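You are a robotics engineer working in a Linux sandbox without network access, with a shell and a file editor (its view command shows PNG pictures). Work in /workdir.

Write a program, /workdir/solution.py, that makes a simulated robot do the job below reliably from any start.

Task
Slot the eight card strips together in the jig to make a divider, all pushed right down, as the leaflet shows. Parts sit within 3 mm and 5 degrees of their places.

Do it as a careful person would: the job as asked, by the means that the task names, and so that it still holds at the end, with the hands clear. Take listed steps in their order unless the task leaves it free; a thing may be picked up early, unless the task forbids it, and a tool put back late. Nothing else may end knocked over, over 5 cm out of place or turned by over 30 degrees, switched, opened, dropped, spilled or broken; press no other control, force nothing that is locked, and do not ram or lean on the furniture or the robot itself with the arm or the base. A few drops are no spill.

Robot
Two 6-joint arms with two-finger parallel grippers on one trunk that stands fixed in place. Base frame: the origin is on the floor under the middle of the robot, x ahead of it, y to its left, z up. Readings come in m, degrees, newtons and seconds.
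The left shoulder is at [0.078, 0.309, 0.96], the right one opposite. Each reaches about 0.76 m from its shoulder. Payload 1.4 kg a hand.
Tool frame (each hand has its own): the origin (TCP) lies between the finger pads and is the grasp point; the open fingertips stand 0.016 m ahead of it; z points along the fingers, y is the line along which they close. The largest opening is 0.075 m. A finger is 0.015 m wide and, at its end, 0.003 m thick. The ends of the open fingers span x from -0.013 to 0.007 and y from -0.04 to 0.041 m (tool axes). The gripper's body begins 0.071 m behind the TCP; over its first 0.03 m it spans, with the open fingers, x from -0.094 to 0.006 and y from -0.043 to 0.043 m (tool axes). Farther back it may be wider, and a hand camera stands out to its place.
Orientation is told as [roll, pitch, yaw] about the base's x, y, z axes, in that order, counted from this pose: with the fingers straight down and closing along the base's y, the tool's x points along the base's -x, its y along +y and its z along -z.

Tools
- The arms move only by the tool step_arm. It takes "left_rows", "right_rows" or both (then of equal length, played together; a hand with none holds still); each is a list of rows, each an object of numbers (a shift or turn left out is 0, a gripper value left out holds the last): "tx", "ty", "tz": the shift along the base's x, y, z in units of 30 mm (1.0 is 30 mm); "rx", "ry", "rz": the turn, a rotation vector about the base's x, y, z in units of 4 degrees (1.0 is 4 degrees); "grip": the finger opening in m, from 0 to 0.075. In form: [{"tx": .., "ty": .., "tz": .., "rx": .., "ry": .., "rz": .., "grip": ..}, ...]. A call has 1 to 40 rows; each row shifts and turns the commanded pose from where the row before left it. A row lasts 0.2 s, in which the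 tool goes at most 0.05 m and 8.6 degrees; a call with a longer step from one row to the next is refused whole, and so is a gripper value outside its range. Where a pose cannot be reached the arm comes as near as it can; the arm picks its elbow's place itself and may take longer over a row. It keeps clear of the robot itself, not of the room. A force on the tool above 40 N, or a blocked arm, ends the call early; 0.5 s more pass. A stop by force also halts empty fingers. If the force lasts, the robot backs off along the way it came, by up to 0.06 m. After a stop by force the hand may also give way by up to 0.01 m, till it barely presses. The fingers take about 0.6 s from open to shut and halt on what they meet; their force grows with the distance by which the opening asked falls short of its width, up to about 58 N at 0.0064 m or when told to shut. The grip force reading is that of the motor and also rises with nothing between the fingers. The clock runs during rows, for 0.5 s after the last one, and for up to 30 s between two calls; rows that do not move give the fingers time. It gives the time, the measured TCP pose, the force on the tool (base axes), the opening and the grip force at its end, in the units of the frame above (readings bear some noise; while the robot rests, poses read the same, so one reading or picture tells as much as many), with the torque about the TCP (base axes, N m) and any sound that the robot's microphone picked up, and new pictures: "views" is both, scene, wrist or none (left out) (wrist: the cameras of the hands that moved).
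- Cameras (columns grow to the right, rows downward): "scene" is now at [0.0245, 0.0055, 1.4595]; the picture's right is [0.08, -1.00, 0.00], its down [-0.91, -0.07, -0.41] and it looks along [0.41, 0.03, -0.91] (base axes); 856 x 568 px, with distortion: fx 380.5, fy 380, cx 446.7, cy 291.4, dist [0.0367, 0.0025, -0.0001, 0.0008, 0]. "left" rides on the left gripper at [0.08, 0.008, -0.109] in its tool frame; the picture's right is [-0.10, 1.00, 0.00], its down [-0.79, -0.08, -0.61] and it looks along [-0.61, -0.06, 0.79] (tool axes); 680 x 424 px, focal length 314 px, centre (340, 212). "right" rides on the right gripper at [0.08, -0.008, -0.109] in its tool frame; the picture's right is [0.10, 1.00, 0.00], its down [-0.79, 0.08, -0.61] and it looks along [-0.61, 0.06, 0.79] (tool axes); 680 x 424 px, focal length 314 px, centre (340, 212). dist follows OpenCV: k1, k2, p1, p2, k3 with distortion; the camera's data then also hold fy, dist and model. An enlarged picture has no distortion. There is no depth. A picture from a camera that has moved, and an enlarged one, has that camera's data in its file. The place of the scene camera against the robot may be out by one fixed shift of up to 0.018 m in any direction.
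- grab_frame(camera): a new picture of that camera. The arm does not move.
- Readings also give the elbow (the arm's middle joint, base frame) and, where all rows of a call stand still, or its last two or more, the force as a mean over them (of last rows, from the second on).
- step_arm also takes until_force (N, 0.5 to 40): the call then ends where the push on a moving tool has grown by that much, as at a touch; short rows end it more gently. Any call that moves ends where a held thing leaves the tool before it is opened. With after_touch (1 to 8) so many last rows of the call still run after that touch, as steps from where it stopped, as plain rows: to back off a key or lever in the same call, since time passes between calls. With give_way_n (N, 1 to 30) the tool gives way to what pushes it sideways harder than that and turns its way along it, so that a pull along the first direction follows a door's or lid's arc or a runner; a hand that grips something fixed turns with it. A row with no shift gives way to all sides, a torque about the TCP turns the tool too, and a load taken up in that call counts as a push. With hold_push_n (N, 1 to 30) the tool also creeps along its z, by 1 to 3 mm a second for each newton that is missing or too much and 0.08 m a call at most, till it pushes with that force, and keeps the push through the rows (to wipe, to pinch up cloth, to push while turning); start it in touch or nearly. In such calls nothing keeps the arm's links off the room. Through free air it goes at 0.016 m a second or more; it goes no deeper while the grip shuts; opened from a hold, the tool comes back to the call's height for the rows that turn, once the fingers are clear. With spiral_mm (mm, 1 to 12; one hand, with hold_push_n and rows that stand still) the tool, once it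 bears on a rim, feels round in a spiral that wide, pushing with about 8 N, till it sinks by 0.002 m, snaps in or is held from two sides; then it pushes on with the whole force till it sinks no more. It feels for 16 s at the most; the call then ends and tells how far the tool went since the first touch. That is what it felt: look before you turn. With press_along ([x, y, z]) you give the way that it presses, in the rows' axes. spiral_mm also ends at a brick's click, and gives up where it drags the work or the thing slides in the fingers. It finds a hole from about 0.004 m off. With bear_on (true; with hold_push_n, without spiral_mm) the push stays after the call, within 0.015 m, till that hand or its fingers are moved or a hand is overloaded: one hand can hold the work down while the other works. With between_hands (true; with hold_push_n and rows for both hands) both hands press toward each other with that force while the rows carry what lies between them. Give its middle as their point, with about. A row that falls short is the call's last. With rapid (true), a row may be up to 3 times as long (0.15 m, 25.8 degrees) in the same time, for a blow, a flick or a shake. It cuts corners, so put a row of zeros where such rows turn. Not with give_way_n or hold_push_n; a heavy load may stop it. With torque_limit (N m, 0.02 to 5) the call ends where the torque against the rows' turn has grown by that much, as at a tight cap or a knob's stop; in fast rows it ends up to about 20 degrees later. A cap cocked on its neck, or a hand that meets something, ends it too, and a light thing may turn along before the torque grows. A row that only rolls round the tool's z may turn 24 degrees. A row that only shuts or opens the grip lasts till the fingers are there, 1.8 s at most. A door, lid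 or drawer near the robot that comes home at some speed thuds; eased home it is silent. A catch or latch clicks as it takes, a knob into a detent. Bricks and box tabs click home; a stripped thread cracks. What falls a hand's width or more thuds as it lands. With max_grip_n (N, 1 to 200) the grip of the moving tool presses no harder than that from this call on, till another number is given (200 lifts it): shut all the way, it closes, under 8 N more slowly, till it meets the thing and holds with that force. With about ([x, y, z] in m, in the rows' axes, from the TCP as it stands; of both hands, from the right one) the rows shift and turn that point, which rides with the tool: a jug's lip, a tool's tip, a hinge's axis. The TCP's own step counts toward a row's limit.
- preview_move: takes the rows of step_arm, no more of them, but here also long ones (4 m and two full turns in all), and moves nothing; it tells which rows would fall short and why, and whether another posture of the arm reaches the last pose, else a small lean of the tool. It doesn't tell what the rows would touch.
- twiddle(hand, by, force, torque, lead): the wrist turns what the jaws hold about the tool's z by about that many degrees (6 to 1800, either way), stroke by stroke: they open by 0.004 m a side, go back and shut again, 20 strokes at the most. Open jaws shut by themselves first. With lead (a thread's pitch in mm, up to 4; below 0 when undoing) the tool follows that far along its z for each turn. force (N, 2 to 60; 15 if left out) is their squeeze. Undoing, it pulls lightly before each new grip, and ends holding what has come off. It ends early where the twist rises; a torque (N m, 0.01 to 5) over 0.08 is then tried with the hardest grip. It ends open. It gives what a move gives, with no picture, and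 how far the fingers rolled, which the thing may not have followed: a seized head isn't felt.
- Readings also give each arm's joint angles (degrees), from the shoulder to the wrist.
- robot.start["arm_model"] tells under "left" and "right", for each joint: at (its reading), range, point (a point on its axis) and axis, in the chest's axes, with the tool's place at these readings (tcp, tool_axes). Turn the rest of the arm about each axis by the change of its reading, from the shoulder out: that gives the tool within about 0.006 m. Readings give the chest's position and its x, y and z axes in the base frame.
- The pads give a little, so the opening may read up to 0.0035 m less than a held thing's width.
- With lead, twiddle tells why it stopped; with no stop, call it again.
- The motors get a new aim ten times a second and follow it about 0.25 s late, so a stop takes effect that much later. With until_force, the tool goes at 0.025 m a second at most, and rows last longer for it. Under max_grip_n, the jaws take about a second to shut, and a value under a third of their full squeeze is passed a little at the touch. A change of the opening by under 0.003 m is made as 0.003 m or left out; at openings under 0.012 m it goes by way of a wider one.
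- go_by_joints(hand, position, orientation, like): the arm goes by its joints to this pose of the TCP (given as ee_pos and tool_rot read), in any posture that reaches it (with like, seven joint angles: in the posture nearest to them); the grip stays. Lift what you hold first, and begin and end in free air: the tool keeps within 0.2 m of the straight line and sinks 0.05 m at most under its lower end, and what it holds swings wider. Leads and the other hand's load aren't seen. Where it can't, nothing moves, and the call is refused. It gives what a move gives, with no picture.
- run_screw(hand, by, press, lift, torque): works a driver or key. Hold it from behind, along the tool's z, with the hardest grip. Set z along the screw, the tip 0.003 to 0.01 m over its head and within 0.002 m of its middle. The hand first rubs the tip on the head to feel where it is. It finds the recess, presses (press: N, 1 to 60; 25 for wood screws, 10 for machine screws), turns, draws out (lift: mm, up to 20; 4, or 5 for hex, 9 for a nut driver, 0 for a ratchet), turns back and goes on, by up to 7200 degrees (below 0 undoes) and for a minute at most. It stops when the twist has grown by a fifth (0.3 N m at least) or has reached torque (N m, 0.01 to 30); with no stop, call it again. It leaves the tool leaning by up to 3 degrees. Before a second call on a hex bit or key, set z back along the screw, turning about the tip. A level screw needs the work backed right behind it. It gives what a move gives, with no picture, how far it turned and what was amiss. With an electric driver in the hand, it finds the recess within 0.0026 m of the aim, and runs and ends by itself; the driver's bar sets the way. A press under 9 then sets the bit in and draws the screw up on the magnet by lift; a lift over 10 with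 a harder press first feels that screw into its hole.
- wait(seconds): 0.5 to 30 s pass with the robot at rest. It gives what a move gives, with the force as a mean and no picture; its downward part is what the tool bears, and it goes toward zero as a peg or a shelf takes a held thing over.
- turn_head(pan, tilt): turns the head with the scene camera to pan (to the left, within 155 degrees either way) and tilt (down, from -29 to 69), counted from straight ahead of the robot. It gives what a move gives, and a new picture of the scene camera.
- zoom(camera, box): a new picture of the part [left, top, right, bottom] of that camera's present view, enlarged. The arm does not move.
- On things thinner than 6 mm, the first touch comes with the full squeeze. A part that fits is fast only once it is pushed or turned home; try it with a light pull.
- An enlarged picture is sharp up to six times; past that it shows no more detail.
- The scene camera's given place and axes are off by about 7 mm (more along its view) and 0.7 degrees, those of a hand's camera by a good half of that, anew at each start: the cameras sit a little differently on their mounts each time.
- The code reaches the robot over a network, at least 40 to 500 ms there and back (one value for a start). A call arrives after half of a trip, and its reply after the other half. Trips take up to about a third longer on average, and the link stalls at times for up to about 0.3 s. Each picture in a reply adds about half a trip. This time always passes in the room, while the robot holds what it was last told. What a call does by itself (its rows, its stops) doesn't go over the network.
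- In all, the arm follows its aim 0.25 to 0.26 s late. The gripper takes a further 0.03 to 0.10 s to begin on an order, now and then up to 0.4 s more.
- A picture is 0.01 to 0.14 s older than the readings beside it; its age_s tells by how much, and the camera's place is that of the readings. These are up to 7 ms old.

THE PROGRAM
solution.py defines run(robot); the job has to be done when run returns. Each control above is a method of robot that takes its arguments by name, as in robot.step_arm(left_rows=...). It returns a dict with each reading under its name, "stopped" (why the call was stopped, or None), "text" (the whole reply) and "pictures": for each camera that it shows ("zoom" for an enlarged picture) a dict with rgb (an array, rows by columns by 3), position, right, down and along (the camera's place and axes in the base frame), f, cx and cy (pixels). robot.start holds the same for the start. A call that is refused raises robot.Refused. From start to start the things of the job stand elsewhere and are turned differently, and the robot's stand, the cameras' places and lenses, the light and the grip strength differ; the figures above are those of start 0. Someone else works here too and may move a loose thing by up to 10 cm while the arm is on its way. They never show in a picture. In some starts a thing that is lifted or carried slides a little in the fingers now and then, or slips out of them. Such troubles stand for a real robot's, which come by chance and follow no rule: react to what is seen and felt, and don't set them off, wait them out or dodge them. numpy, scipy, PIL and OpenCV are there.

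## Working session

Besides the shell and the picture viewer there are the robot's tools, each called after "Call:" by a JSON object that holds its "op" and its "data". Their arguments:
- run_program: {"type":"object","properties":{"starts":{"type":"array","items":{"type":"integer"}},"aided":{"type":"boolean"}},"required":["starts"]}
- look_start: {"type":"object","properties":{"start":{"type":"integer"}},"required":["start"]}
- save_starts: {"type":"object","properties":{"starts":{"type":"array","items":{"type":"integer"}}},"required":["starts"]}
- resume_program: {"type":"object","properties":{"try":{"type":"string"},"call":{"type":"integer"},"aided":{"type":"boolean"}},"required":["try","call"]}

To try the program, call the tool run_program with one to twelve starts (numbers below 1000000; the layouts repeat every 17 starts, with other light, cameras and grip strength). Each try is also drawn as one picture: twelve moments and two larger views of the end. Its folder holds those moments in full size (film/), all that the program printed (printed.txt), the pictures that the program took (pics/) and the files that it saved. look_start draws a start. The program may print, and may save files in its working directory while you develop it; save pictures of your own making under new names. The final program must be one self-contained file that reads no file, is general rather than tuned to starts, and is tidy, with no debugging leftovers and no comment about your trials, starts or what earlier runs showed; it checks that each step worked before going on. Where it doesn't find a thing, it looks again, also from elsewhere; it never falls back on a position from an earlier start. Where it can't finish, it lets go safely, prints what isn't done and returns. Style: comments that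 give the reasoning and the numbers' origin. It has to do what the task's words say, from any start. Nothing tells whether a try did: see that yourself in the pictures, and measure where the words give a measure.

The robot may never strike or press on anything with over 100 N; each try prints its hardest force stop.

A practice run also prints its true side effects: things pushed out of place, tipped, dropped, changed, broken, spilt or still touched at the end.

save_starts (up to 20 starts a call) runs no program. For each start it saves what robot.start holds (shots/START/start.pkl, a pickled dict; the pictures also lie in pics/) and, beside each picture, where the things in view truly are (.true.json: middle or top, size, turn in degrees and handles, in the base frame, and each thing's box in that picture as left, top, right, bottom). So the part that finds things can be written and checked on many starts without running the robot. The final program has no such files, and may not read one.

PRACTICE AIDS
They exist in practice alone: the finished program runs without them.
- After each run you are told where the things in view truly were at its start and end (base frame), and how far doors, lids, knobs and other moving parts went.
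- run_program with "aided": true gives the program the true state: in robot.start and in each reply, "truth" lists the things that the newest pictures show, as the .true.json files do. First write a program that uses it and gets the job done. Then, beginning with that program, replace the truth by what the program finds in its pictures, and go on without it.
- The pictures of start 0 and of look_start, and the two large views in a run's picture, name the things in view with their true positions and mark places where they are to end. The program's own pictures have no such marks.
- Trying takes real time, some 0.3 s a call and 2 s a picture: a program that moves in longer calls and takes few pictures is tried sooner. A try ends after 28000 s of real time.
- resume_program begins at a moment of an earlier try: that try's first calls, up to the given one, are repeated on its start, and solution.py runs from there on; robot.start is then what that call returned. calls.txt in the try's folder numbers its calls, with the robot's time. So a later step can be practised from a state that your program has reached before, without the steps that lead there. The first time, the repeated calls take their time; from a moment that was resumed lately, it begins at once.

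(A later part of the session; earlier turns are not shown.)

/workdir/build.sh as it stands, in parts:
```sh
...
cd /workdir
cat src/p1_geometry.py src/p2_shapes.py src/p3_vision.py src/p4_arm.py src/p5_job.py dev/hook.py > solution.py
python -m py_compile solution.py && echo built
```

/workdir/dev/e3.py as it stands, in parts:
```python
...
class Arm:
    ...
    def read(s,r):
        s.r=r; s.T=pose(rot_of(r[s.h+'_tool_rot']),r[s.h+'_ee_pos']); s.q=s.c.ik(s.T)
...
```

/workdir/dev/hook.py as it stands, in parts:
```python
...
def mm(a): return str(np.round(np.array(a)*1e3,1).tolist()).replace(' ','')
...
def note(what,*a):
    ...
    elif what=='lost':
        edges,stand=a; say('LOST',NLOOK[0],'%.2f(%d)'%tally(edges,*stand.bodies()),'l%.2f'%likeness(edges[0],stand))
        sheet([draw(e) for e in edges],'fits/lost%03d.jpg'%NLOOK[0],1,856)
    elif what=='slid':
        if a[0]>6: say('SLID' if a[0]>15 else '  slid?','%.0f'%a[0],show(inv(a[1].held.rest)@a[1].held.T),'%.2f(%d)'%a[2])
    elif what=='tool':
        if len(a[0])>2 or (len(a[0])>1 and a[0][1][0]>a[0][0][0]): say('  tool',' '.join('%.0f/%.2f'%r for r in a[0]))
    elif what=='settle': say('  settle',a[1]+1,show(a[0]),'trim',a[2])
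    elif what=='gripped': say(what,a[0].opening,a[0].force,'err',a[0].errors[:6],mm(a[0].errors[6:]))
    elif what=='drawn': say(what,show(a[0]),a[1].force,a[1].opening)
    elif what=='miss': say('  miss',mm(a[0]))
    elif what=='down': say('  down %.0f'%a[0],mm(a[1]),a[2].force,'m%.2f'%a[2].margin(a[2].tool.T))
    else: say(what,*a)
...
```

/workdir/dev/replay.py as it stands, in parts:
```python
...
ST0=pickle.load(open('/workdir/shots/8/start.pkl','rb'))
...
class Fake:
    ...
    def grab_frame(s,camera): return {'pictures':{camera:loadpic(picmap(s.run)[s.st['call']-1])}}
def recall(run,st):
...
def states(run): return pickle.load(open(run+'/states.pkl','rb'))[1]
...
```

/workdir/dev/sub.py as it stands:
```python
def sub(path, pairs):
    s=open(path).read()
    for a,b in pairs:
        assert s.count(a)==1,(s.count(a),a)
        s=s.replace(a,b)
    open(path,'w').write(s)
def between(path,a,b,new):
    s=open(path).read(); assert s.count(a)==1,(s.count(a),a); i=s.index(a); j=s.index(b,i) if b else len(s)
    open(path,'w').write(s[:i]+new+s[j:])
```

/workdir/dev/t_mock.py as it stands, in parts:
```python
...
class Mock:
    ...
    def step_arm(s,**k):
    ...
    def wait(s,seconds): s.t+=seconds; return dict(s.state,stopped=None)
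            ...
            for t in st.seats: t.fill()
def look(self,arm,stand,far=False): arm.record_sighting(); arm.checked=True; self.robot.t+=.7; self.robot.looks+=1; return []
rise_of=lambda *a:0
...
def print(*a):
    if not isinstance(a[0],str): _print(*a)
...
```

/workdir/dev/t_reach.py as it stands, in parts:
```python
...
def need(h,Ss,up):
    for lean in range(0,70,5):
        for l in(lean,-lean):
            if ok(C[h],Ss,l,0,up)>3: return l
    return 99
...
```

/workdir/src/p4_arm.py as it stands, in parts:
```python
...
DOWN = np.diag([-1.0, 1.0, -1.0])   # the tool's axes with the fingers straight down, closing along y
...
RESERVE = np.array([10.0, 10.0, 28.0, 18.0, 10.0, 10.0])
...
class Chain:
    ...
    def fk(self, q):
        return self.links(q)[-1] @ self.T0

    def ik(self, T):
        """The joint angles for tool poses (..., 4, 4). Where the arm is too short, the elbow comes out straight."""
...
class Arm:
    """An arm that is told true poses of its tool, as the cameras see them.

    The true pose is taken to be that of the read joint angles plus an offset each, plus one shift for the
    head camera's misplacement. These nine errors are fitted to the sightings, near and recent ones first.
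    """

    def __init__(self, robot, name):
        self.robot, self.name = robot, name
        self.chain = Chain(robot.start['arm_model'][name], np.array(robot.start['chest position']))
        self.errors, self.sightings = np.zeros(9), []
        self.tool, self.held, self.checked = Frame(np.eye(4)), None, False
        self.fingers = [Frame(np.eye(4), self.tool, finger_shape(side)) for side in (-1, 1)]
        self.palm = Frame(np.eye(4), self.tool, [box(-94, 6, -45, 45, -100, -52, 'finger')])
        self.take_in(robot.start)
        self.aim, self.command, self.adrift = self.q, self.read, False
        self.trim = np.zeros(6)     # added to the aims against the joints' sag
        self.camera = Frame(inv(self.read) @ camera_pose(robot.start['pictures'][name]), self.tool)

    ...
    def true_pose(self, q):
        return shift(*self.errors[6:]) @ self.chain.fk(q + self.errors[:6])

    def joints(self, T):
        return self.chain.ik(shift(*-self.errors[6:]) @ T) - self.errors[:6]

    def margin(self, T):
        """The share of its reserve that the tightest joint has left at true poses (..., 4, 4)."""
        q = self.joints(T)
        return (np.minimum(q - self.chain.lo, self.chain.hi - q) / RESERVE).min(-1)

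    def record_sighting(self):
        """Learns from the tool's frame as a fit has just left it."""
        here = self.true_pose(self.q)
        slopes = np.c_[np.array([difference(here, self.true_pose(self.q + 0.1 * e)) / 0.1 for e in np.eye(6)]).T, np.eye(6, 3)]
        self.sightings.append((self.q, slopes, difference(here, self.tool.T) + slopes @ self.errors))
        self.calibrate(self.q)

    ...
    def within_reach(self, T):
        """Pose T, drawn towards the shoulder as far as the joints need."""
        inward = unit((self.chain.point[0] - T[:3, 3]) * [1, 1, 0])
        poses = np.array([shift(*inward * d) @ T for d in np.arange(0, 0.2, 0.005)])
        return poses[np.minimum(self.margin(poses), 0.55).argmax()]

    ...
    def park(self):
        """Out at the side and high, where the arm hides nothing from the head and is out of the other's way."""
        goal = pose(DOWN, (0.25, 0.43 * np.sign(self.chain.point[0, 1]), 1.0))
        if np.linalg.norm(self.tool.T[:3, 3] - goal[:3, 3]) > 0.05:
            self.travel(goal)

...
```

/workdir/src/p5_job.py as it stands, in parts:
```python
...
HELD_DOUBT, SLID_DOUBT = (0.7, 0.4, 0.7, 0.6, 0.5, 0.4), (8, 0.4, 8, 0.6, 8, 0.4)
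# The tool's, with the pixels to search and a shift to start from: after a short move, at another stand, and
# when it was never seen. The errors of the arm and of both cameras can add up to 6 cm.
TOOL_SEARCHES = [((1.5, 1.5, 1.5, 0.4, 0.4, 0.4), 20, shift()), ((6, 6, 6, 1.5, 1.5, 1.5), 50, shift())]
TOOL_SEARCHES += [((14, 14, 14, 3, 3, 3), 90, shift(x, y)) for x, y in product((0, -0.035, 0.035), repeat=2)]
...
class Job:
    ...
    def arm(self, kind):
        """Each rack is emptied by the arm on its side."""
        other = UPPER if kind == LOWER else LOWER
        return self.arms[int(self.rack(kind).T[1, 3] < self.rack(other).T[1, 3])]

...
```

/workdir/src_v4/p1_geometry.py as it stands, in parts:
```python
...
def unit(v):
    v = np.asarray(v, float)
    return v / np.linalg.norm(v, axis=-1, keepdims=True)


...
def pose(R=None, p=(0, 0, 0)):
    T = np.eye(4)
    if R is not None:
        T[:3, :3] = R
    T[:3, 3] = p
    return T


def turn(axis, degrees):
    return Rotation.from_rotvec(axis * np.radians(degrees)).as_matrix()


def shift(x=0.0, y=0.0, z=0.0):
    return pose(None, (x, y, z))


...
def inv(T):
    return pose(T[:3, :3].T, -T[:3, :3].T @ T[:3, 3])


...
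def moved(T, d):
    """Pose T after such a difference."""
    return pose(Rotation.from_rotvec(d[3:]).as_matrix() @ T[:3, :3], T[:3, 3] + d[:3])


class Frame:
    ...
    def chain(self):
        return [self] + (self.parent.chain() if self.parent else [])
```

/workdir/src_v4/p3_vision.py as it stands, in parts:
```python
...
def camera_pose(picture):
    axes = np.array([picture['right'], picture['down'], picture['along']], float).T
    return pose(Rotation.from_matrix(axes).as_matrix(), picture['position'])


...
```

```bash
cd /workdir && cat > /tmp/e.py <<'E'
exec(open('dev/sub.py').read())
sub('src/p4_arm.py',[
('''    The true pose is taken to be that of the read joint angles plus an offset each, plus one shift for the
    head camera's misplacement. These nine errors are fitted to the sightings, near and recent ones first.
''','''    The true pose is taken to be that of the read joint angles plus an offset each, plus one shift. These
    nine errors are fitted to the sightings, near and recent ones first.
'''),
('''        self.errors, self.sightings = np.zeros(9), []
''','''        self.errors, self.sightings = np.zeros(9), []
        self.head_shift, self.overreach = np.zeros(2), []
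'''),
('''        """The share of its reserve that the tightest joint has left at true poses (..., 4, 4)."""
        q = self.joints(T)
        return (np.minimum(q - self.chain.lo, self.chain.hi - q) / RESERVE).min(-1)
''','''        """The share of its reserve that the tightest joint has left at true poses (..., 4, 4), as it is read
        and as it truly stands: a hand that points 5 degrees farther back than is read reaches 2 cm less."""
        q = np.array([self.joints(T), self.chain.ik(shift(*-self.head_shift) @ T)])
        return (np.minimum(q - self.chain.lo, self.chain.hi - q) / RESERVE).min((0, -1))
'''),
('''        here = self.true_pose(self.q)
        slopes =''','''        # The arm reads its reach to 2 mm, so what it seems to reach beyond that is the head camera's shift.
        out = unit((self.read[:3, 3] - self.chain.point[0])[:2])
        self.overreach.append(np.r_[out, out @ (self.tool.T - self.read)[:2, 3]])
        sums = np.transpose(self.overreach) @ self.overreach
        self.head_shift = np.linalg.solve(sums[:2, :2] + 0.03 * np.eye(2), sums[:2, 2])
        here = self.true_pose(self.q)
        slopes ='''),
('''        """Pose T, drawn towards the shoulder as far as the joints need."""''','''        """Pose T, drawn towards the shoulder as far as the joints need, and farther while their errors are unknown."""'''),
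("np.minimum(self.margin(poses), 0.55).argmax()","np.minimum(self.margin(poses), 0.55 if self.sightings else 1.2).argmax()"),
])
sub('src/p5_job.py',[('''# The tool's, with the pixels to search and a shift to start from: after a short move, at another stand, and
# when it was never seen. The errors of the arm and of both cameras can add up to 6 cm.
''','''# The tool's, with the pixels to search and a shift to start from: after a short move, at another stand, and
# when it was never seen, so that the errors of the arm and of both cameras add up.
''')])
sub('dev/hook.py',[("mm(a[0].errors[6:]))","mm(a[0].errors[6:]),'head',mm(a[0].head_shift))")])
sub('dev/t_mock.py',[("def look(self,arm,stand,far=False): arm.record_sighting();","""PITCH=float(sys.argv[3]) if len(sys.argv)>3 else 0
def look(self,arm,stand,far=False): o=unit((arm.read[:3,3]-arm.chain.point[0])*[1,1,0]); arm.tool.T=moved(arm.read,np.r_[0,0,0,np.cross(Z,o)*np.radians(PITCH)]); arm.record_sighting();""")])
E
python /tmp/e.py; export OMP_NUM_THREADS=1; python dev/t_mock.py 0.0 0 5 > /tmp/a & python dev/t_mock.py 0.0 0 -5 > /tmp/b; wait; cat /tmp/a /tmp/b | sed 's/looks.*minmargin//; s/cpu.*//' | cut -c1-200
```

```text
0 MOVE[23.3>4.0 -34 12 -22] l20(0.7) l10(0.2) l15(0.4) l15(0.4) u20(0.8) u10(0.3) u10(0.2) u10(0.2) | t456  6.8 
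1 MOVE[3.8>3.1 -36 0 22] l15(0.4) l10(0.2) l5(0.1) l0(0.0) u5(0.2) u5(0.1) u0(0.0) u0(0.0) | t476  6.8 
2 l20(0.7) l5(0.1) l0(0.1) l0(0.1) u10(0.2) u5(0.1) u0(0.1) u0(0.0) | t439  3.1 
3 l30(1.5) l15(0.4) l5(0.1) l5(0.1) u20(0.7) u10(0.2) u5(0.1) u5(0.1) | t425  7.9 
4 MOVE[21.0>5.4 -36 0 22] l30(1.8) l15(0.5) l5(0.1) l0(0.1) u25(1.1) u15(0.4) u10(0.2) u5(0.1) | t493  6.8 
5 l10(0.3) l5(0.1) l0(0.0) l0(0.0) u5(0.2) u0(0.1) u0(0.0) u0(0.0) | t419  6.6 
6 l20(0.7) l10(0.3) l5(0.2) l5(0.1) u5(0.1) u0(0.0) u0(0.0) u0(0.0) | t434  6.8 
7 MOVE[25.3>6.7 -28 -23 46] l15(0.4) l10(0.2) l5(0.1) l5(0.1) u30(1.4) u30(1.4) u25(1.0) u25(1.0) MOVE[0.0>0.0 -28 -23 46] | t500  6.8 
8 MOVE[23.6>6.2 -71 -26 -38] l15(0.4) l10(0.2) l10(0.2) l10(0.2) u20(0.8) u10(0.3) u5(0.1) u5(0.1) MOVE[0.0>0.0 -71 -26 -38] | t501  6.8 
9 MOVE[19.6>4.6 -34 12 22] l25(1.1) l10(0.2) l5(0.1) l0(0.0) u25(1.0) u20(0.7) u15(0.4) u10(0.2) | t490  6.8 
10 MOVE[8.2>4.5 -28 -23 -22] l5(0.0) l5(0.0) l5(0.0) l5(0.0) u35(2.0) u30(1.5) u25(1.0) u20(0.7) | t470  6.8 
11 MOVE[8.5>3.7 -36 0 -22] l5(0.1) l0(0.1) l0(0.1) l0(0.1) u25(1.1) u15(0.4) u10(0.2) u5(0.1) | t468  6.9 
12 MOVE[3.8>3.8 -34 -12 -11] l25(1.0) l25(1.0) l25(1.0) l25(1.0) u15(0.4) u10(0.2) u10(0.2) u10(0.2) | t462  4.2 
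13 l0(0.0) l0(0.0) l0(0.0) l0(0.0) u10(0.2) u5(0.1) u5(0.1) u0(0.0) | t433  6.8 
14 MOVE[24.0>6.4 -53 19 -46] l25(1.0) l20(0.6) l20(0.6) l15(0.5) u15(0.4) u10(0.2) u10(0.2) u10(0.2) MOVE[0.0>0.0 -53 19 -46] | t510  6.8 
15 MOVE[24.0>4.4 -28 23 -22] l25(1.3) l10(0.3) l0(0.1) l0(0.1) u15(0.6) u0(0.1) u0(0.1) u0(0.1) | t477  6.8 
16 MOVE[9.7>5.4 -36 0 -22] l35(2.0) l35(2.0) l35(2.0) l35(2.0) u20(0.9) u15(0.4) u15(0.4) u15(0.4) | t476  6.8 
0 MOVE[24.4>5.1 -28 23 -22] l25(1.3) l15(0.4) l15(0.5) l20(0.7) u30(1.6) u20(0.7) u10(0.3) u15(0.4) | t482  -0.9 
1 MOVE[7.8>3.4 -36 0 22] l20(0.7) l15(0.4) l10(0.2) l5(0.1) u10(0.3) u10(0.2) u5(0.1) u5(0.1) | t476  -0.2 
2 l25(1.1) l15(0.5) l5(0.1) l0(0.1) u15(0.4) u10(0.2) u5(0.1) u0(0.1) | t444  0.8 
3 l35(2.0) l20(0.7) l15(0.4) l10(0.2) u20(1.0) u20(0.7) u15(0.4) u10(0.2) | t433  -1.0 
4 MOVE[24.4>5.8 -76 0 38] l15(0.4) l10(0.3) l10(0.2) l5(0.2) u15(0.4) u15(0.4) u10(0.2) u10(0.2) MOVE[0.0>0.0 -76 0 38] | t523  -0.5 
5 l15(0.5) l10(0.2) l5(0.1) l5(0.1) u15(0.4) u10(0.2) u5(0.1) u5(0.1) | t439  -0.5 
6 l25(1.0) l20(0.7) l15(0.4) l10(0.2) u10(0.2) u5(0.2) u5(0.1) u0(0.0) | t435  0.4 
7 MOVE[inf>7.2 -34 -12 46] l20(0.7) l10(0.2) l10(0.2) l10(0.2) u35(2.0) u35(2.0) u30(1.4) u30(1.4) MOVE[0.0>0.0 -34 -12 46] | t501  -1.7 
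8 MOVE[26.2>6.9 -56 0 -46] l15(0.4) l15(0.4) l15(0.4) l15(0.4) u30(1.5) u20(0.7) u15(0.4) u10(0.2) MOVE[0.0>0.0 -56 0 -46] | t517  -1.1 
9 MOVE[20.6>5.5 -34 12 22] l30(1.5) l20(0.7) l10(0.2) l5(0.1) u30(1.5) u25(1.0) u20(0.7) u15(0.4) | t486  -0.1 
10 MOVE[8.4>5.3 -28 -23 -22] l10(0.2) l10(0.2) l10(0.2) l10(0.2) u40(2.6) u35(2.0) u30(1.5) u25(1.1) | t468  -0.7 
11 MOVE[8.8>4.2 -36 0 -22] l10(0.2) l5(0.1) l5(0.1) l0(0.1) u30(1.5) u20(1.0) u15(0.4) u15(0.4) | t473  0.1 
12 l35(2.0) l35(2.0) l30(2.0) l30(1.7) u35(2.5) u30(1.5) u20(0.7) u15(0.4) | t434  -1.6 
13 l0(0.0) l0(0.0) l0(0.0) l0(0.0) u10(0.2) u10(0.2) u10(0.2) u5(0.1) | t432  0.6 
14 MOVE[23.5>7.1 -53 19 -46] l30(1.5) l25(1.1) l25(1.0) l20(0.9) u20(0.7) u15(0.4) u15(0.4) u15(0.4) MOVE[0.0>0.0 -53 19 -46] | t521  -1.0 
15 MOVE[28.5>5.6 -53 19 -46] l15(0.4) l10(0.2) l5(0.1) l5(0.1) u10(0.2) u5(0.1) u0(0.0) u0(0.0) MOVE[0.0>0.0 -53 19 -46] | t524  0.2 
16 MOVE[10.6>6.3 -36 0 -22] l40(2.6) l40(2.6) l40(2.6) l40(2.6) u25(1.4) u20(0.7) u15(0.5) u20(0.7) | t484  -1.5 
```

```bash
cd /workdir && cat > /tmp/e.py <<'E'
exec(open('dev/sub.py').read())
sub('src/p4_arm.py',[("goal = pose(DOWN, (0.25,","goal = pose(turn(Y, -15) @ DOWN, (0.25,")])
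E
python /tmp/e.py; export OMP_NUM_THREADS=1; python dev/t_mock.py 0.0 0 -5 | sed 's/.*minmargin//; s/cpu.*//' | tr -d '\n'; ./build.sh
```

```text
 8.3  7.1  3.1  7.9  8.7  6.6  9.3  7.7  8.2  9.2  8.6  9.1  4.2  9.6  8.3  9.1  7.9 built
```

Call:
{"op": "run_program", "data": {"starts": [51,58,63,65,52,55,59,60,61,62,66,67]}}

```text
start 51: the program ran to its end; ended at 679 s after 372 calls; force stops 0; side effects: none; picture: runs/019_start51/film.png
truly, at the start (base frame, m): 
truly, at the end (base frame, m): divider jig middle [0.424, -0.04, 0.763], turned 176.0 degrees; divider strip middle [0.419, -0.122, 0.786], turned -4.0 degrees; divider strip middle [0.423, -0.068, 0.786], turned -4.0 degrees; divider strip middle [0.427, -0.013, 0.786], turned -4.0 degrees; divider strip middle [0.43, 0.042, 0.786], turned -4.0 degrees; divider strip middle [0.507, -0.046, 0.786], turned 86.0 degrees; divider strip middle [0.452, -0.042, 0.786], turned 86.0 degrees; divider strip middle [0.397, -0.038, 0.786], turned 86.0 degrees; divider strip middle [0.343, -0.034, 0.786], turned 86.0 degrees; grey strip rack middle [0.551, -0.338, 0.754], turned -80.0 degrees
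The divider is together: all eight strips are seen in their seats.
real 1200 s, cpu 69, calls 372, robot time 676

start 58: the program ran to its end; ended at 865 s after 464 calls; force stops 0; side effects: none; picture: runs/019_start58/film.png
truly, at the start (base frame, m): divider jig middle [0.509, 0.102, 0.763], turned 78.0 degrees; divider strip middle [0.52, 0.421, 0.777], turned 2.0 degrees; divider strip middle [0.522, 0.377, 0.777], turned 2.0 degrees; divider strip middle [0.524, 0.333, 0.777], turned 2.0 degrees; divider strip middle [0.526, 0.289, 0.777], turned 2.0 degrees; divider strip middle [0.552, -0.112, 0.777], turned 14.0 degrees; divider strip middle [0.562, -0.154, 0.777], turned 14.0 degrees; divider strip middle [0.573, -0.197, 0.777], turned 14.0 degrees; divider strip middle [0.583, -0.24, 0.777], turned 14.0 degrees; blue strip rack middle [0.523, 0.355, 0.754], turned -88.0 degrees; large taped parcel middle [0.35, -0.83, 0.829], turned -2.0 degrees; grey strip rack middle [0.567, -0.176, 0.754], turned -76.0 degrees
truly, at the end (base frame, m): divider jig middle [0.489, 0.083, 0.763], turned 103.0 degrees; divider strip middle [0.408, 0.065, 0.786], turned -77.0 degrees; divider strip middle [0.516, 0.088, 0.786], turned -77.0 degrees; divider strip middle [0.57, 0.1, 0.786], turned -77.0 degrees; divider strip middle [0.462, 0.077, 0.786], turned -77.0 degrees; divider strip middle [0.508, 0.002, 0.786], turned 12.0 degrees; divider strip middle [0.495, 0.056, 0.786], turned 12.0 degrees; divider strip middle [0.471, 0.163, 0.786], turned 12.0 degrees; divider strip middle [0.483, 0.11, 0.786], turned 12.0 degrees; blue strip rack middle [0.523, 0.355, 0.754], turned -88.0 degrees
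The divider is together: all eight strips are seen in their seats.
real 1522 s, cpu 76, calls 464, robot time 861

start 63: the program ran to its end; ended at 667 s after 390 calls; force stops 0; side effects: none; picture: runs/019_start63/film.png
truly, at the start (base frame, m): divider jig middle [0.521, -0.052, 0.763], turned 150.0 degrees; divider strip middle [0.546, 0.276, 0.777], turned 0.0 degrees; divider strip middle [0.546, 0.232, 0.777], turned 0.0 degrees; divider strip middle [0.546, 0.188, 0.777], turned 0.0 degrees; divider strip middle [0.546, 0.144, 0.777], turned 0.0 degrees; divider strip middle [0.547, -0.307, 0.777], turned -2.0 degrees; divider strip middle [0.545, -0.351, 0.777], turned -2.0 degrees; divider strip middle [0.543, -0.395, 0.777], turned -2.0 degrees; divider strip middle [0.541, -0.439, 0.777], turned -2.0 degrees; grey strip rack middle [0.544, -0.373, 0.754], turned -92.0 degrees; blue strip rack middle [0.546, 0.21, 0.754], turned -90.0 degrees
truly, at the end (base frame, m): divider jig middle [0.521, -0.052, 0.763], turned 150.0 degrees; divider strip middle [0.481, -0.124, 0.786], turned -30.0 degrees; divider strip middle [0.508, -0.076, 0.786], turned -30.0 degrees; divider strip middle [0.534, -0.028, 0.786], turned -30.0 degrees; divider strip middle [0.561, 0.02, 0.786], turned -30.0 degrees; divider strip middle [0.545, -0.066, 0.786], turned 61.0 degrees; divider strip middle [0.593, -0.093, 0.786], turned 61.0 degrees; divider strip middle [0.497, -0.039, 0.786], turned 61.0 degrees; divider strip middle [0.449, -0.012, 0.786], turned 61.0 degrees; grey strip rack middle [0.544, -0.373, 0.754], turned -92.0 degrees; blue strip rack middle [0.546, 0.21, 0.754], turned -90.0 degrees
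The divider is together: all eight strips are seen in their seats.
real 1177 s, cpu 71, calls 390, robot time 664

start 65: the program ran to its end; ended at 53 s after 20 calls; force stops 0; side effects: none; picture: runs/019_start65/film.png
truly, at the start (base frame, m): 
truly, at the end (base frame, m): 
With 0 strips in: the left arm cannot reach along its way.
With 0 strips in: the left arm cannot reach along its way.
With 0 strips in: the left arm cannot reach along its way.
With 0 strips in: the left arm cannot reach along its way.
With 0 strips in: the left arm cannot reach along its way.
Not finished: 8 of the eight strips are not seen in their seats in the jig.
real 88 s, cpu 11, calls 20, robot time 52

start 52: the program ran to its end; ended at 655 s after 380 calls; force stops 0; side effects: none; picture: runs/019_start52/film.png
truly, at the start (base frame, m): divider jig middle [0.443, -0.035, 0.763], turned 86.0 degrees; divider strip middle [0.383, 0.315, 0.777], turned 4.0 degrees; divider strip middle [0.386, 0.271, 0.777], turned 4.0 degrees; divider strip middle [0.389, 0.227, 0.777], turned 4.0 degrees; divider strip middle [0.392, 0.183, 0.777], turned 4.0 degrees; divider strip middle [0.5, -0.247, 0.777], turned -23.0 degrees; divider strip middle [0.482, -0.287, 0.777], turned -23.0 degrees; divider strip middle [0.465, -0.328, 0.777], turned -23.0 degrees; divider strip middle [0.447, -0.368, 0.777], turned -23.0 degrees; blue strip rack middle [0.388, 0.249, 0.754], turned -86.0 degrees; grey strip rack middle [0.474, -0.307, 0.754], turned -113.0 degrees
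truly, at the end (base frame, m): divider jig middle [0.418, -0.037, 0.763], turned 108.0 degrees; divider strip middle [0.497, -0.013, 0.786], turned -72.0 degrees; divider strip middle [0.444, -0.029, 0.786], turned -72.0 degrees; divider strip middle [0.392, -0.046, 0.786], turned -72.0 degrees; divider strip middle [0.339, -0.063, 0.786], turned -72.0 degrees; divider strip middle [0.443, -0.117, 0.786], turned 17.0 degrees; divider strip middle [0.426, -0.064, 0.786], turned 18.0 degrees; divider strip middle [0.41, -0.012, 0.786], turned 18.0 degrees; divider strip middle [0.393, 0.041, 0.786], turned 18.0 degrees; blue strip rack middle [0.388, 0.249, 0.754], turned -86.0 degrees; grey strip rack middle [0.474, -0.307, 0.754], turned -113.0 degrees
The divider is together: all eight strips are seen in their seats.
real 1169 s, cpu 69, calls 380, robot time 652

start 55: the program ran to its end; ended at 798 s after 459 calls; force stops 0; side effects: none; picture: runs/019_start55/film.png
truly, at the start (base frame, m): divider jig middle [0.498, 0.002, 0.763], turned 75.0 degrees; divider strip middle [0.453, 0.356, 0.777], turned 31.0 degrees; divider strip middle [0.476, 0.318, 0.777], turned 31.0 degrees; divider strip middle [0.499, 0.28, 0.777], turned 31.0 degrees; divider strip middle [0.521, 0.243, 0.777], turned 31.0 degrees; divider strip middle [0.463, -0.198, 0.777], turned -1.0 degrees; divider strip middle [0.463, -0.242, 0.777], turned -1.0 degrees; divider strip middle [0.462, -0.286, 0.777], turned -1.0 degrees; divider strip middle [0.462, -0.33, 0.777], turned -1.0 degrees; blue strip rack middle [0.487, 0.299, 0.754], turned -59.0 degrees; grey strip rack middle [0.462, -0.264, 0.754], turned -91.0 degrees; large taped parcel middle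 [0.25, -0.88, 0.829], turned -2.0 degrees
truly, at the end (base frame, m): divider jig middle [0.45, 0.006, 0.763], turned 100.0 degrees; divider strip middle [0.532, 0.02, 0.786], turned -80.0 degrees; divider strip middle [0.478, 0.01, 0.786], turned -80.0 degrees; divider strip middle [0.423, 0.001, 0.786], turned -80.0 degrees; divider strip middle [0.369, -0.009, 0.786], turned -80.0 degrees; divider strip middle [0.465, -0.076, 0.786], turned 10.0 degrees; divider strip middle [0.456, -0.022, 0.786], turned 10.0 degrees; divider strip middle [0.436, 0.087, 0.786], turned 10.0 degrees; divider strip middle [0.446, 0.033, 0.786], turned 10.0 degrees; grey strip rack middle [0.462, -0.263, 0.754], turned -91.0 degrees; blue strip rack middle [0.487, 0.299, 0.754], turned -59.0 degrees
The divider is together: all eight strips are seen in their seats.
real 1482 s, cpu 78, calls 459, robot time 795

start 59: the program ran to its end; ended at 836 s after 433 calls; force stops 0; side effects: none; picture: runs/019_start59/film.png
truly, at the start (base frame, m): divider jig middle [0.475, 0.025, 0.763], turned 38.0 degrees; divider strip middle [0.567, 0.376, 0.777], turned -4.0 degrees; divider strip middle [0.564, 0.332, 0.777], turned -4.0 degrees; divider strip middle [0.56, 0.288, 0.777], turned -4.0 degrees; divider strip middle [0.557, 0.244, 0.777], turned -4.0 degrees; divider strip middle [0.495, -0.225, 0.777], turned 21.0 degrees; divider strip middle [0.511, -0.266, 0.777], turned 21.0 degrees; divider strip middle [0.527, -0.307, 0.777], turned 21.0 degrees; divider strip middle [0.543, -0.348, 0.777], turned 21.0 degrees; grey strip rack middle [0.519, -0.287, 0.754], turned -69.0 degrees; blue strip rack middle [0.562, 0.31, 0.754], turned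 -94.0 degrees
truly, at the end (base frame, m): divider jig middle [0.438, -0.007, 0.763], turned 12.0 degrees; divider strip middle [0.419, 0.074, 0.786], turned 12.0 degrees; divider strip middle [0.431, 0.02, 0.786], turned 12.0 degrees; divider strip middle [0.456, -0.087, 0.786], turned 12.0 degrees; divider strip middle [0.444, -0.034, 0.786], turned 12.0 degrees; divider strip middle [0.518, 0.011, 0.786], turned 103.0 degrees; divider strip middle [0.464, -0.001, 0.786], turned 103.0 degrees; divider strip middle [0.41, -0.013, 0.786], turned 103.0 degrees; divider strip middle [0.357, -0.025, 0.786], turned 103.0 degrees; grey strip rack middle [0.519, -0.287, 0.754], turned -69.0 degrees; blue strip rack middle [0.562, 0.31, 0.754], turned -94.0 degrees
The divider is together: all eight strips are seen in their seats.
real 1444 s, cpu 76, calls 433, robot time 832

start 60: the program ran to its end; ended at 832 s after 430 calls; force stops 0; side effects: none; picture: runs/019_start60/film.png
truly, at the start (base frame, m): divider jig middle [0.499, 0.008, 0.763], turned -96.0 degrees; divider strip middle [0.386, 0.358, 0.777], turned 8.0 degrees; divider strip middle [0.392, 0.314, 0.777], turned 8.0 degrees; divider strip middle [0.398, 0.271, 0.777], turned 8.0 degrees; divider strip middle [0.404, 0.227, 0.777], turned 8.0 degrees; divider strip middle [0.476, -0.174, 0.777], turned -4.0 degrees; divider strip middle [0.474, -0.218, 0.777], turned -4.0 degrees; divider strip middle [0.471, -0.262, 0.777], turned -4.0 degrees; divider strip middle [0.468, -0.306, 0.777], turned -4.0 degrees; blue strip rack middle [0.395, 0.292, 0.754], turned -82.0 degrees; grey strip rack middle [0.472, -0.24, 0.754], turned -94.0 degrees
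truly, at the end (base frame, m): divider jig middle [0.472, 0.007, 0.763], turned -75.0 degrees; divider strip middle [0.552, 0.028, 0.786], turned -75.0 degrees; divider strip middle [0.499, 0.014, 0.786], turned -75.0 degrees; divider strip middle [0.446, -0.001, 0.786], turned -75.0 degrees; divider strip middle [0.393, -0.015, 0.786], turned -75.0 degrees; divider strip middle [0.494, -0.073, 0.786], turned 15.0 degrees; divider strip middle [0.48, -0.02, 0.786], turned 15.0 degrees; divider strip middle [0.465, 0.033, 0.786], turned 15.0 degrees; divider strip middle [0.451, 0.087, 0.786], turned 15.0 degrees; blue strip rack middle [0.395, 0.292, 0.754], turned -82.0 degrees; grey strip rack middle [0.472, -0.24, 0.754], turned -93.0 degrees
The divider is together: all eight strips are seen in their seats.
real 1428 s, cpu 74, calls 430, robot time 828

start 61: the program ran to its end; ended at 716 s after 423 calls; force stops 0; side effects: none; picture: runs/019_start61/film.png
truly, at the start (base frame, m): divider jig middle [0.496, 0.108, 0.763], turned 171.0 degrees; divider strip middle [0.494, 0.425, 0.777], turned 9.0 degrees; divider strip middle [0.501, 0.382, 0.777], turned 9.0 degrees; divider strip middle [0.508, 0.338, 0.777], turned 9.0 degrees; divider strip middle [0.515, 0.295, 0.777], turned 9.0 degrees; divider strip middle [0.465, -0.141, 0.777], turned -14.0 degrees; divider strip middle [0.454, -0.183, 0.777], turned -14.0 degrees; divider strip middle [0.443, -0.226, 0.777], turned -14.0 degrees; divider strip middle [0.432, -0.269, 0.777], turned -14.0 degrees; blue strip rack middle [0.504, 0.36, 0.754], turned -81.0 degrees; grey strip rack middle [0.448, -0.205, 0.754], turned -104.0 degrees
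truly, at the end (base frame, m): divider jig middle [0.47, 0.092, 0.763], turned 151.0 degrees; divider strip middle [0.43, 0.021, 0.786], turned -29.0 degrees; divider strip middle [0.483, 0.117, 0.786], turned -29.0 degrees; divider strip middle [0.51, 0.165, 0.786], turned -29.0 degrees; divider strip middle [0.456, 0.069, 0.786], turned -29.0 degrees; divider strip middle [0.397, 0.133, 0.786], turned 61.0 degrees; divider strip middle [0.446, 0.106, 0.786], turned 61.0 degrees; divider strip middle [0.494, 0.079, 0.786], turned 61.0 degrees; divider strip middle [0.542, 0.053, 0.786], turned 61.0 degrees; blue strip rack middle [0.504, 0.36, 0.754], turned -81.0 degrees; grey strip rack middle [0.449, -0.203, 0.754], turned -104.0 degrees; large taped parcel middle [0.3, -0.83, 0.829], turned -2.0 degrees
The divider is together: all eight strips are seen in their seats.
real 1262 s, cpu 71, calls 423, robot time 713

start 62: the program ran to its end; ended at 688 s after 374 calls; force stops 0; side effects: none; picture: runs/019_start62/film.png
truly, at the start (base frame, m): divider jig middle [0.454, 0.055, 0.763], turned -173.0 degrees; divider strip middle [0.484, 0.407, 0.777], turned -32.0 degrees; divider strip middle [0.46, 0.37, 0.777], turned -32.0 degrees; divider strip middle [0.437, 0.333, 0.777], turned -32.0 degrees; divider strip middle [0.413, 0.296, 0.777], turned -32.0 degrees; divider strip middle [0.416, -0.147, 0.777], turned 16.0 degrees; divider strip middle [0.428, -0.19, 0.777], turned 16.0 degrees; divider strip middle [0.44, -0.232, 0.777], turned 16.0 degrees; divider strip middle [0.452, -0.274, 0.777], turned 16.0 degrees; grey strip rack middle [0.434, -0.211, 0.754], turned -74.0 degrees; blue strip rack middle [0.449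, 0.352, 0.754], turned -122.0 degrees; divider leaflet middle [0.741, -0.007, 0.873], turned -96.0 degrees
truly, at the end (base frame, m): divider jig middle [0.421, 0.049, 0.763], turned 164.0 degrees; divider strip middle [0.443, 0.128, 0.786], turned -16.0 degrees; divider strip middle [0.428, 0.075, 0.786], turned -16.0 degrees; divider strip middle [0.413, 0.022, 0.786], turned -16.0 degrees; divider strip middle [0.398, -0.03, 0.786], turned -16.0 degrees; divider strip middle [0.447, 0.042, 0.786], turned 74.0 degrees; divider strip middle [0.5, 0.026, 0.786], turned 74.0 degrees; divider strip middle [0.394, 0.056, 0.786], turned 74.0 degrees; divider strip middle [0.341, 0.071, 0.786], turned 74.0 degrees; blue strip rack middle [0.448, 0.351, 0.754], turned -122.0 degrees; grey strip rack middle [0.434, -0.211, 0.754], turned -74.0 degrees; large taped parcel middle [0.25, -0.83, 0.829], turned -2.0 degrees
The divider is together: all eight strips are seen in their seats.
real 1190 s, cpu 69, calls 374, robot time 685

start 66: the program ran to its end; ended at 708 s after 365 calls; force stops 0; side effects: none; picture: runs/019_start66/film.png
truly, at the start (base frame, m): divider jig middle [0.421, -0.06, 0.763], turned 31.0 degrees; divider strip middle [0.446, 0.276, 0.777], turned 0.0 degrees; divider strip middle [0.446, 0.232, 0.777], turned 0.0 degrees; divider strip middle [0.446, 0.188, 0.777], turned 0.0 degrees; divider strip middle [0.446, 0.144, 0.777], turned 0.0 degrees; divider strip middle [0.395, -0.291, 0.777], turned -7.0 degrees; divider strip middle [0.39, -0.335, 0.777], turned -7.0 degrees; divider strip middle [0.385, -0.378, 0.777], turned -7.0 degrees; divider strip middle [0.379, -0.422, 0.777], turned -7.0 degrees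; blue strip rack middle [0.446, 0.21, 0.754], turned -90.0 degrees; grey strip rack middle [0.387, -0.356, 0.754], turned -97.0 degrees
truly, at the end (base frame, m): divider jig middle [0.397, -0.041, 0.763], turned 8.0 degrees; divider strip middle [0.409, -0.122, 0.786], turned 8.0 degrees; divider strip middle [0.401, -0.068, 0.786], turned 8.0 degrees; divider strip middle [0.393, -0.014, 0.786], turned 8.0 degrees; divider strip middle [0.385, 0.041, 0.786], turned 8.0 degrees; divider strip middle [0.478, -0.029, 0.786], turned 98.0 degrees; divider strip middle [0.424, -0.037, 0.786], turned 98.0 degrees; divider strip middle [0.37, -0.045, 0.786], turned 98.0 degrees; divider strip middle [0.316, -0.052, 0.786], turned 98.0 degrees; grey strip rack middle [0.387, -0.356, 0.754], turned -97.0 degrees; blue strip rack middle [0.446, 0.21, 0.754], turned -90.0 degrees
The divider is together: all eight strips are seen in their seats.
real 1210 s, cpu 70, calls 365, robot time 704

start 67: the program ran to its end; ended at 758 s after 431 calls; force stops 0; side effects: none; picture: runs/019_start67/film.png
truly, at the start (base frame, m): divider jig middle [0.555, -0.089, 0.763], turned -21.0 degrees; divider strip middle [0.526, 0.275, 0.777], turned 4.0 degrees; divider strip middle [0.529, 0.231, 0.777], turned 4.0 degrees; divider strip middle [0.532, 0.187, 0.777], turned 4.0 degrees; divider strip middle [0.536, 0.143, 0.777], turned 4.0 degrees; divider strip middle [0.587, -0.298, 0.777], turned -11.0 degrees; divider strip middle [0.578, -0.341, 0.777], turned -11.0 degrees; divider strip middle [0.569, -0.385, 0.777], turned -11.0 degrees; divider strip middle [0.561, -0.428, 0.777], turned -11.0 degrees; blue strip rack middle [0.531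, 0.209, 0.754], turned -86.0 degrees; grey strip rack middle [0.574, -0.363, 0.754], turned -101.0 degrees
truly, at the end (base frame, m): divider jig middle [0.526, -0.076, 0.763], turned -45.0 degrees; divider strip middle [0.584, -0.017, 0.786], turned -45.0 degrees; divider strip middle [0.545, -0.056, 0.786], turned -45.0 degrees; divider strip middle [0.507, -0.095, 0.786], turned -45.0 degrees; divider strip middle [0.468, -0.134, 0.786], turned -45.0 degrees; divider strip middle [0.467, -0.018, 0.786], turned 46.0 degrees; divider strip middle [0.507, -0.056, 0.786], turned 45.0 degrees; divider strip middle [0.546, -0.095, 0.786], turned 46.0 degrees; divider strip middle [0.585, -0.133, 0.786], turned 46.0 degrees; grey strip rack middle [0.574, -0.363, 0.754], turned -101.0 degrees; blue strip rack middle [0.531, 0.209, 0.754], turned -86.0 degrees
The divider is together: all eight strips are seen in their seats.
real 1327 s, cpu 73, calls 431, robot time 755
```

```bash
cd /workdir; grep -v "census\|find" runs/019_start65/log.txt | head -8 | cut -c1-170; for s in 55 59 58; do echo == $s; grep -E "survey|reach|drawn" runs/019_start$s/log.txt | cut -c1-170; grep -A3 "drawn" runs/019_start$s/log.txt | grep look | cut -c1-130; done; for d in runs/019_*; do echo $d looks $(grep -c '] look' $d/log.txt) settle1-4: $(for k in 1 2 3 4; do grep -c "settle $k" $d/log.txt; done) downs $(grep -c 'down' $d/log.txt) trouble $(grep -c TROUBLE $d/log.txt) slid $(grep -c SLID $d/log.txt) '!!' $(grep -c '!!' $d/log.txt); done
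```

```text
[6 12] survey jig [548.1,-68.6] 15.6 0.90; blue [524.4,222.3] -2.1 0.94; grey [580.7,-361.4] -1.6 0.98;
[10 26]   tool 828/0.95 834/0.96 830/0.97 832/0.97 830/0.97 548/0.39 558/0.40 640/0.57 832/0.97 832/0.97 832/0.97
[10 26] look 1 r jig 0.96(216)/0.89(615) dtool 4.3 9.6 -0.6 0.7 0.6 -3.2 | ds [-0.0,-0.1] -0.0 
[14 34] look 2 r grey 0.91(559)/0.96(1143) dtool 1.0 0.1 -1.1 0.3 -0.4 -0.2 | ds [0.0,0.2] 0.0 
[20 52]   tool 319/0.09 412/0.27 858/0.91 300/0.14 858/0.91 542/0.47 258/0.16 628/0.44 412/0.34 375/0.28 858/0.91
[20 52] look 3 l jig 0.91(326)/0.86(579) dtool 8.3 38.3 -12.2 4.6 7.4 1.1 | ds [-0.0,0.1] 0.1 
[20 52] TROUBLE the left arm cannot reach along its way
[20 52] TROUBLE the left arm cannot reach along its way
== 55
[5 8] survey jig [506.7,-8.2] 75.2 0.97; blue [497.8,288.8] 30.7 0.95; grey [471.0,-273.7] -0.8 0.98;
[22 50] reach lower 20.896951948795365 5.460143549627664 [-0.08  0.   46.  ]
[37 93] drawn -12.7 -0.9 -0.2 -1.4 2.7 3.8 [-0.6 -2.4 -1.5] 0.0235
[38 96] drawn -5.6 -3.4 -0.2 -1.9 3.5 0.1 [4.4 0.6 0.4] 0.0235
[433 749] reach back 0 0 [-0.07  0.   45.89]
[446 775] drawn 6.0 -6.4 -0.8 -0.9 -0.9 -4.7 [-0.3  0.5  0.4] 0.0012
[447 778] drawn 5.1 -3.8 -2.4 -0.8 -1.7 -0.5 [-1.5  1.9 -0.7] 0.0012
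[459 795] survey jig [459.2,-4.6] 99.8 0.97; blue [497.9,288.6] 30.7 0.95; grey [471.1,-273.1] -0.9 0.97;
[44 104] look 7 r jig 0.96(277)/0.85(607) dtool 0.0 0.4 -0.9 0.1 0.2 0.1 | ds [1.8,-1.4] -0.6 
[49 118] look 8 l blue 0.84(678)/0.95(1021) dtool 1.3 0.7 0.2 -0.1 -0.0 0.3 | ds [-0.0,0.0] 0.0 | loose 0.46(78)/0.99(96) 
[454 786] look 75 r jig 0.89(799)/0.97(1481) dtool -0.7 1.3 -0.1 -0.0 -0.2 0.2 | ds [-5.5,0.3] 2.7 
== 59
[6 11] survey jig [482.7,33.2] 38.1 0.94; blue [568.6,318.4] -4.0 0.97; grey [529.0,-278.3] 21.8 0.95;
[23 58] reach lower 24.274939779029076 6.035486578694536 [ -0.07  -0.03 -46.  ]
[39 101] drawn -5.6 9.8 0.6 3.0 0.2 -0.6 [ 1.3  1.6 -0.3] 0.0235
[40 104] drawn -0.2 4.9 0.3 3.3 0.3 0.4 [ 2.6 -2.5  1.2] 0.0235
[405 766] reach back 0 0 [ -0.07  -0.03 -46.4 ]
[421 811] drawn 12.0 12.9 -4.6 1.8 -1.7 5.1 [-4.2 -1.8  1.1] 0.0011
[422 814] drawn 1.7 10.0 -6.0 3.6 -1.6 0.5 [-3.8 -4.4  2.5] 0.0011
[433 832] survey jig [445.5,1.2] 12.8 0.98; blue [568.6,318.3] -4.0 1.00; grey [528.9,-278.1] 21.8 0.97;
[46 111] look 7 l jig 0.85(207)/0.88(389) dtool 0.0 -0.2 -0.9 -0.2 -0.0 0.1 | ds [0.5,0.4] -0.3 
[50 119] look 8 l blue 0.90(500)/0.96(1091) dtool -0.1 0.8 -0.2 -0.4 0.4 -0.1 | ds [0.0,-0.0] 0.0 | loose 0.99(72)/0.93(160) 
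[428 823] look 73 l jig 0.92(722)/0.98(736) dtool 1.0 0.6 0.8 0.3 0.4 -0.0 | ds [-0.5,-5.4] -2.5 
== 58
[5 7] survey jig [519.0,91.6] 77.5 0.92; blue [534.8,344.4] 2.3 0.97; grey [577.5,-186.5] 13.3 0.98;
[22 51] reach lower 25.872236147938565 6.701933941884059 [-0.03 -0.02 46.  ]
[36 89] drawn -7.2 -2.0 0.7 -1.1 1.9 0.9 [2.1 0.5 0.3] 0.0235
[37 92] drawn -2.6 -0.4 0.7 -1.2 2.2 -0.6 [ 3.8 -0.1  0.6] 0.0235
[438 800] reach back 0 0 [-0.02 -0.02 46.61]
[452 841] drawn -0.5 -1.2 -0.8 0.0 -0.1 -4.5 [-0.5  0.7  0.3] 0.0013
[453 845] drawn -2.9 -0.3 -1.0 -0.3 0.5 -0.4 [ 1.1 -0.1  0.7] 0.0013
[464 861] survey jig [499.2,72.0] 102.6 0.96; blue [534.8,344.1] 2.3 1.00; grey [577.6,-186.8] 13.4 0.97;
[43 98] look 7 l jig 0.97(279)/0.88(491) dtool 0.0 1.9 -0.7 -0.3 0.2 0.1 | ds [-0.2,1.9] 0.2 
[47 106] look 8 l blue 0.93(575)/0.97(1067) dtool -0.1 -0.7 -1.3 -0.2 0.1 -0.1 | ds [0.0,-0.0] 0.0 | loose 0.95(75)/0.97(151) 
[459 853] look 71 l jig 0.93(926)/0.95(1354) dtool 0.1 -0.2 0.3 0.3 0.1 0.1 | ds [3.8,1.0] 2.5 
runs/019_start51 looks 65 settle1-4: 14 4 2 0 downs 20 trouble 0 slid 0 !! 0
runs/019_start52 looks 64 settle1-4: 13 2 5 0 downs 21 trouble 0 slid 0 !! 0
runs/019_start55 looks 75 settle1-4: 10 4 7 2 downs 24 trouble 0 slid 3 !! 0
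runs/019_start58 looks 71 settle1-4: 11 8 3 6 downs 20 trouble 0 slid 0 !! 0
runs/019_start59 looks 73 settle1-4: 15 8 3 0 downs 21 trouble 0 slid 0 !! 0
runs/019_start60 looks 71 settle1-4: 12 7 0 5 downs 20 trouble 0 slid 0 !! 0
runs/019_start61 looks 70 settle1-4: 17 3 3 3 downs 21 trouble 0 slid 0 !! 0
runs/019_start62 looks 66 settle1-4: 13 6 1 0 downs 20 trouble 0 slid 0 !! 0
runs/019_start63 looks 65 settle1-4: 12 7 2 2 downs 20 trouble 0 slid 0 !! 0
runs/019_start65 looks 3 settle1-4: 0 0 0 0 downs 0 trouble 5 slid 0 !! 0
runs/019_start66 looks 63 settle1-4: 10 4 2 1 downs 20 trouble 0 slid 0 !! 0
runs/019_start67 looks 70 settle1-4: 12 8 1 4 downs 20 trouble 0 slid 0 !! 0
```

```bash
cd /workdir && sed -n 14,21p runs/019_start65/calls.txt; cat > /tmp/t65.py <<'E'
exec(open('/workdir/dev/replay.py').read())
run='runs/019_start65'; st=states(run)[2]
tb,arm,stand,_,far=recall(run,st)
print(st['q'],arm.chain.fk(st['q'])[:3,3],st['tool1'][:3,3],arm.chain.ik(st['tool1']),arm.chain.ik(shift(-.004,-.009)@st['tool1']))
p=tb.robot.grab_frame('left')['pictures']['left']; print(p['position'],p.get('age_s'),(arm.chain.fk(st['q'])@inv(Arm(tb.robot,'left').read)@camera_pose(ST0['pictures']['left']))[:3,3]*1e3)
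E
python /tmp/t65.py;  cat src/p1_geometry.py src/p2_shapes.py src/p3_vision.py src/p4_arm.py > solution.py; cat >> solution.py <<'E'

def run(robot):
    np.set_printoptions(precision=1,suppress=True)
    out=open('log.txt','w',buffering=1)
    def tell(r): print(r['time'],np.array(r['left_ee_pos'])*1e3,r['left_tool_rot'],r['left_joint angles'],r['left_wrist_force'],r['left_elbow'],file=out)
    def pic():
        p=robot.grab_frame(camera='left')['pictures']['left']; robot.grab_frame(camera='scene'); print('pic',np.array(p['position'])*1e3,p.get('age_s'),file=out)
    tell(robot.start); pic()
    tell(robot.wait(seconds=3)); pic()
    for k in range(2):
        tell(robot.step_arm(left_rows=[dict(tx=-.2,ty=.15)]*4)); tell(robot.wait(seconds=2)); pic()
E
```

```text
14 35.3 s zoom
15 42.3 s step_arm
16 49.6 s step_arm
17 50.9 s wait
18 52.2 s wait
19 52.6 s grab_frame
20 53.0 s zoom
[36.93 54.91 44.98 65.7  89.94  0.12] [ 0.46 -0.    0.89] [0.47 0.03 0.87] [32.71 67.07 24.46 82.77 88.96 -2.9 ] [33.79 69.32 19.97 85.   89.07 -1.83]
[0.3851, 0.065, 0.9707] 0.107 [384.93  65.2  970.98]
```

Call:
{"op": "resume_program", "data": {"try": "019_start65", "call": 18}}

```text
start 65: the program ran to its end; ended at 69 s after 13 calls; force stops 0; side effects: none; picture: runs/020_start65/film.png
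truly, at the start (base frame, m): 
truly, at the end (base frame, m):
```

```bash
cd /workdir && cat runs/020_start65/log.txt | cut -c1-200; python -c "
import cv2,glob,numpy as np
f=sorted(glob.glob('runs/020_start65/pics/*left.png'))[-4:]; g=sorted(glob.glob('runs/020_start65/pics/*scene.png'))[-4:]
cv2.imwrite('view/o.jpg',np.vstack([np.hstack([cv2.resize(cv2.imread(x),(400,250)) for x in f]),np.hstack([cv2.imread(x)[120:420,150:550] for x in g])]))"
```

```text
52.2 [463.5  -3.6 885. ] [-0.1, -14.4, -36.8] [36.9, 55.0, 0.0, 44.8, 65.8, 89.9, 0.1] [-1.5, 2.0, -1.1] [0.249, 0.1578, 1.111]
pic [385.1  65.2 970.5] 0.107
57.1 [463.7  -3.7 885.4] [-0.1, -14.5, -36.8] [36.9, 55.0, 0.0, 44.8, 65.8, 89.9, 0.1] [-1.7, 1.2, -0.9] [0.249, 0.1578, 1.111]
pic [385.3  65.1 970.8] 0.118
59.7 [439.3  13.9 880.6] [-0.1, -13.3, -36.8] [37.0, 46.4, 0.0, 61.4, 59.0, 90.0, 0.2] [3.4, -2.2, -0.1] [0.229, 0.1731, 1.142]
62.6 [439.2  14.  878.2] [-0.1, -13.3, -36.8] [37.0, 46.3, 0.0, 62.0, 58.3, 90.0, 0.2] [3.1, -2.5, 0.7] [0.228, 0.1729, 1.1418]
pic [362.1  81.7 965.7] 0.123
65.3 [414.4  31.9 879.6] [-0.1, -13.0, -36.7] [37.1, 38.6, 0.0, 75.0, 53.5, 90.0, 0.3] [3.1, -1.8, 0.1] [0.2068, 0.1891, 1.1659]
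68.1 [415.5  31.  879.5] [-0.1, -13.4, -36.7] [37.1, 38.5, 0.0, 75.1, 53.0, 90.0, 0.3] [4.2, -3.2, 0.2] [0.207, 0.189, 1.1671]
pic [338.4  98.9 966.9] 0.128
```

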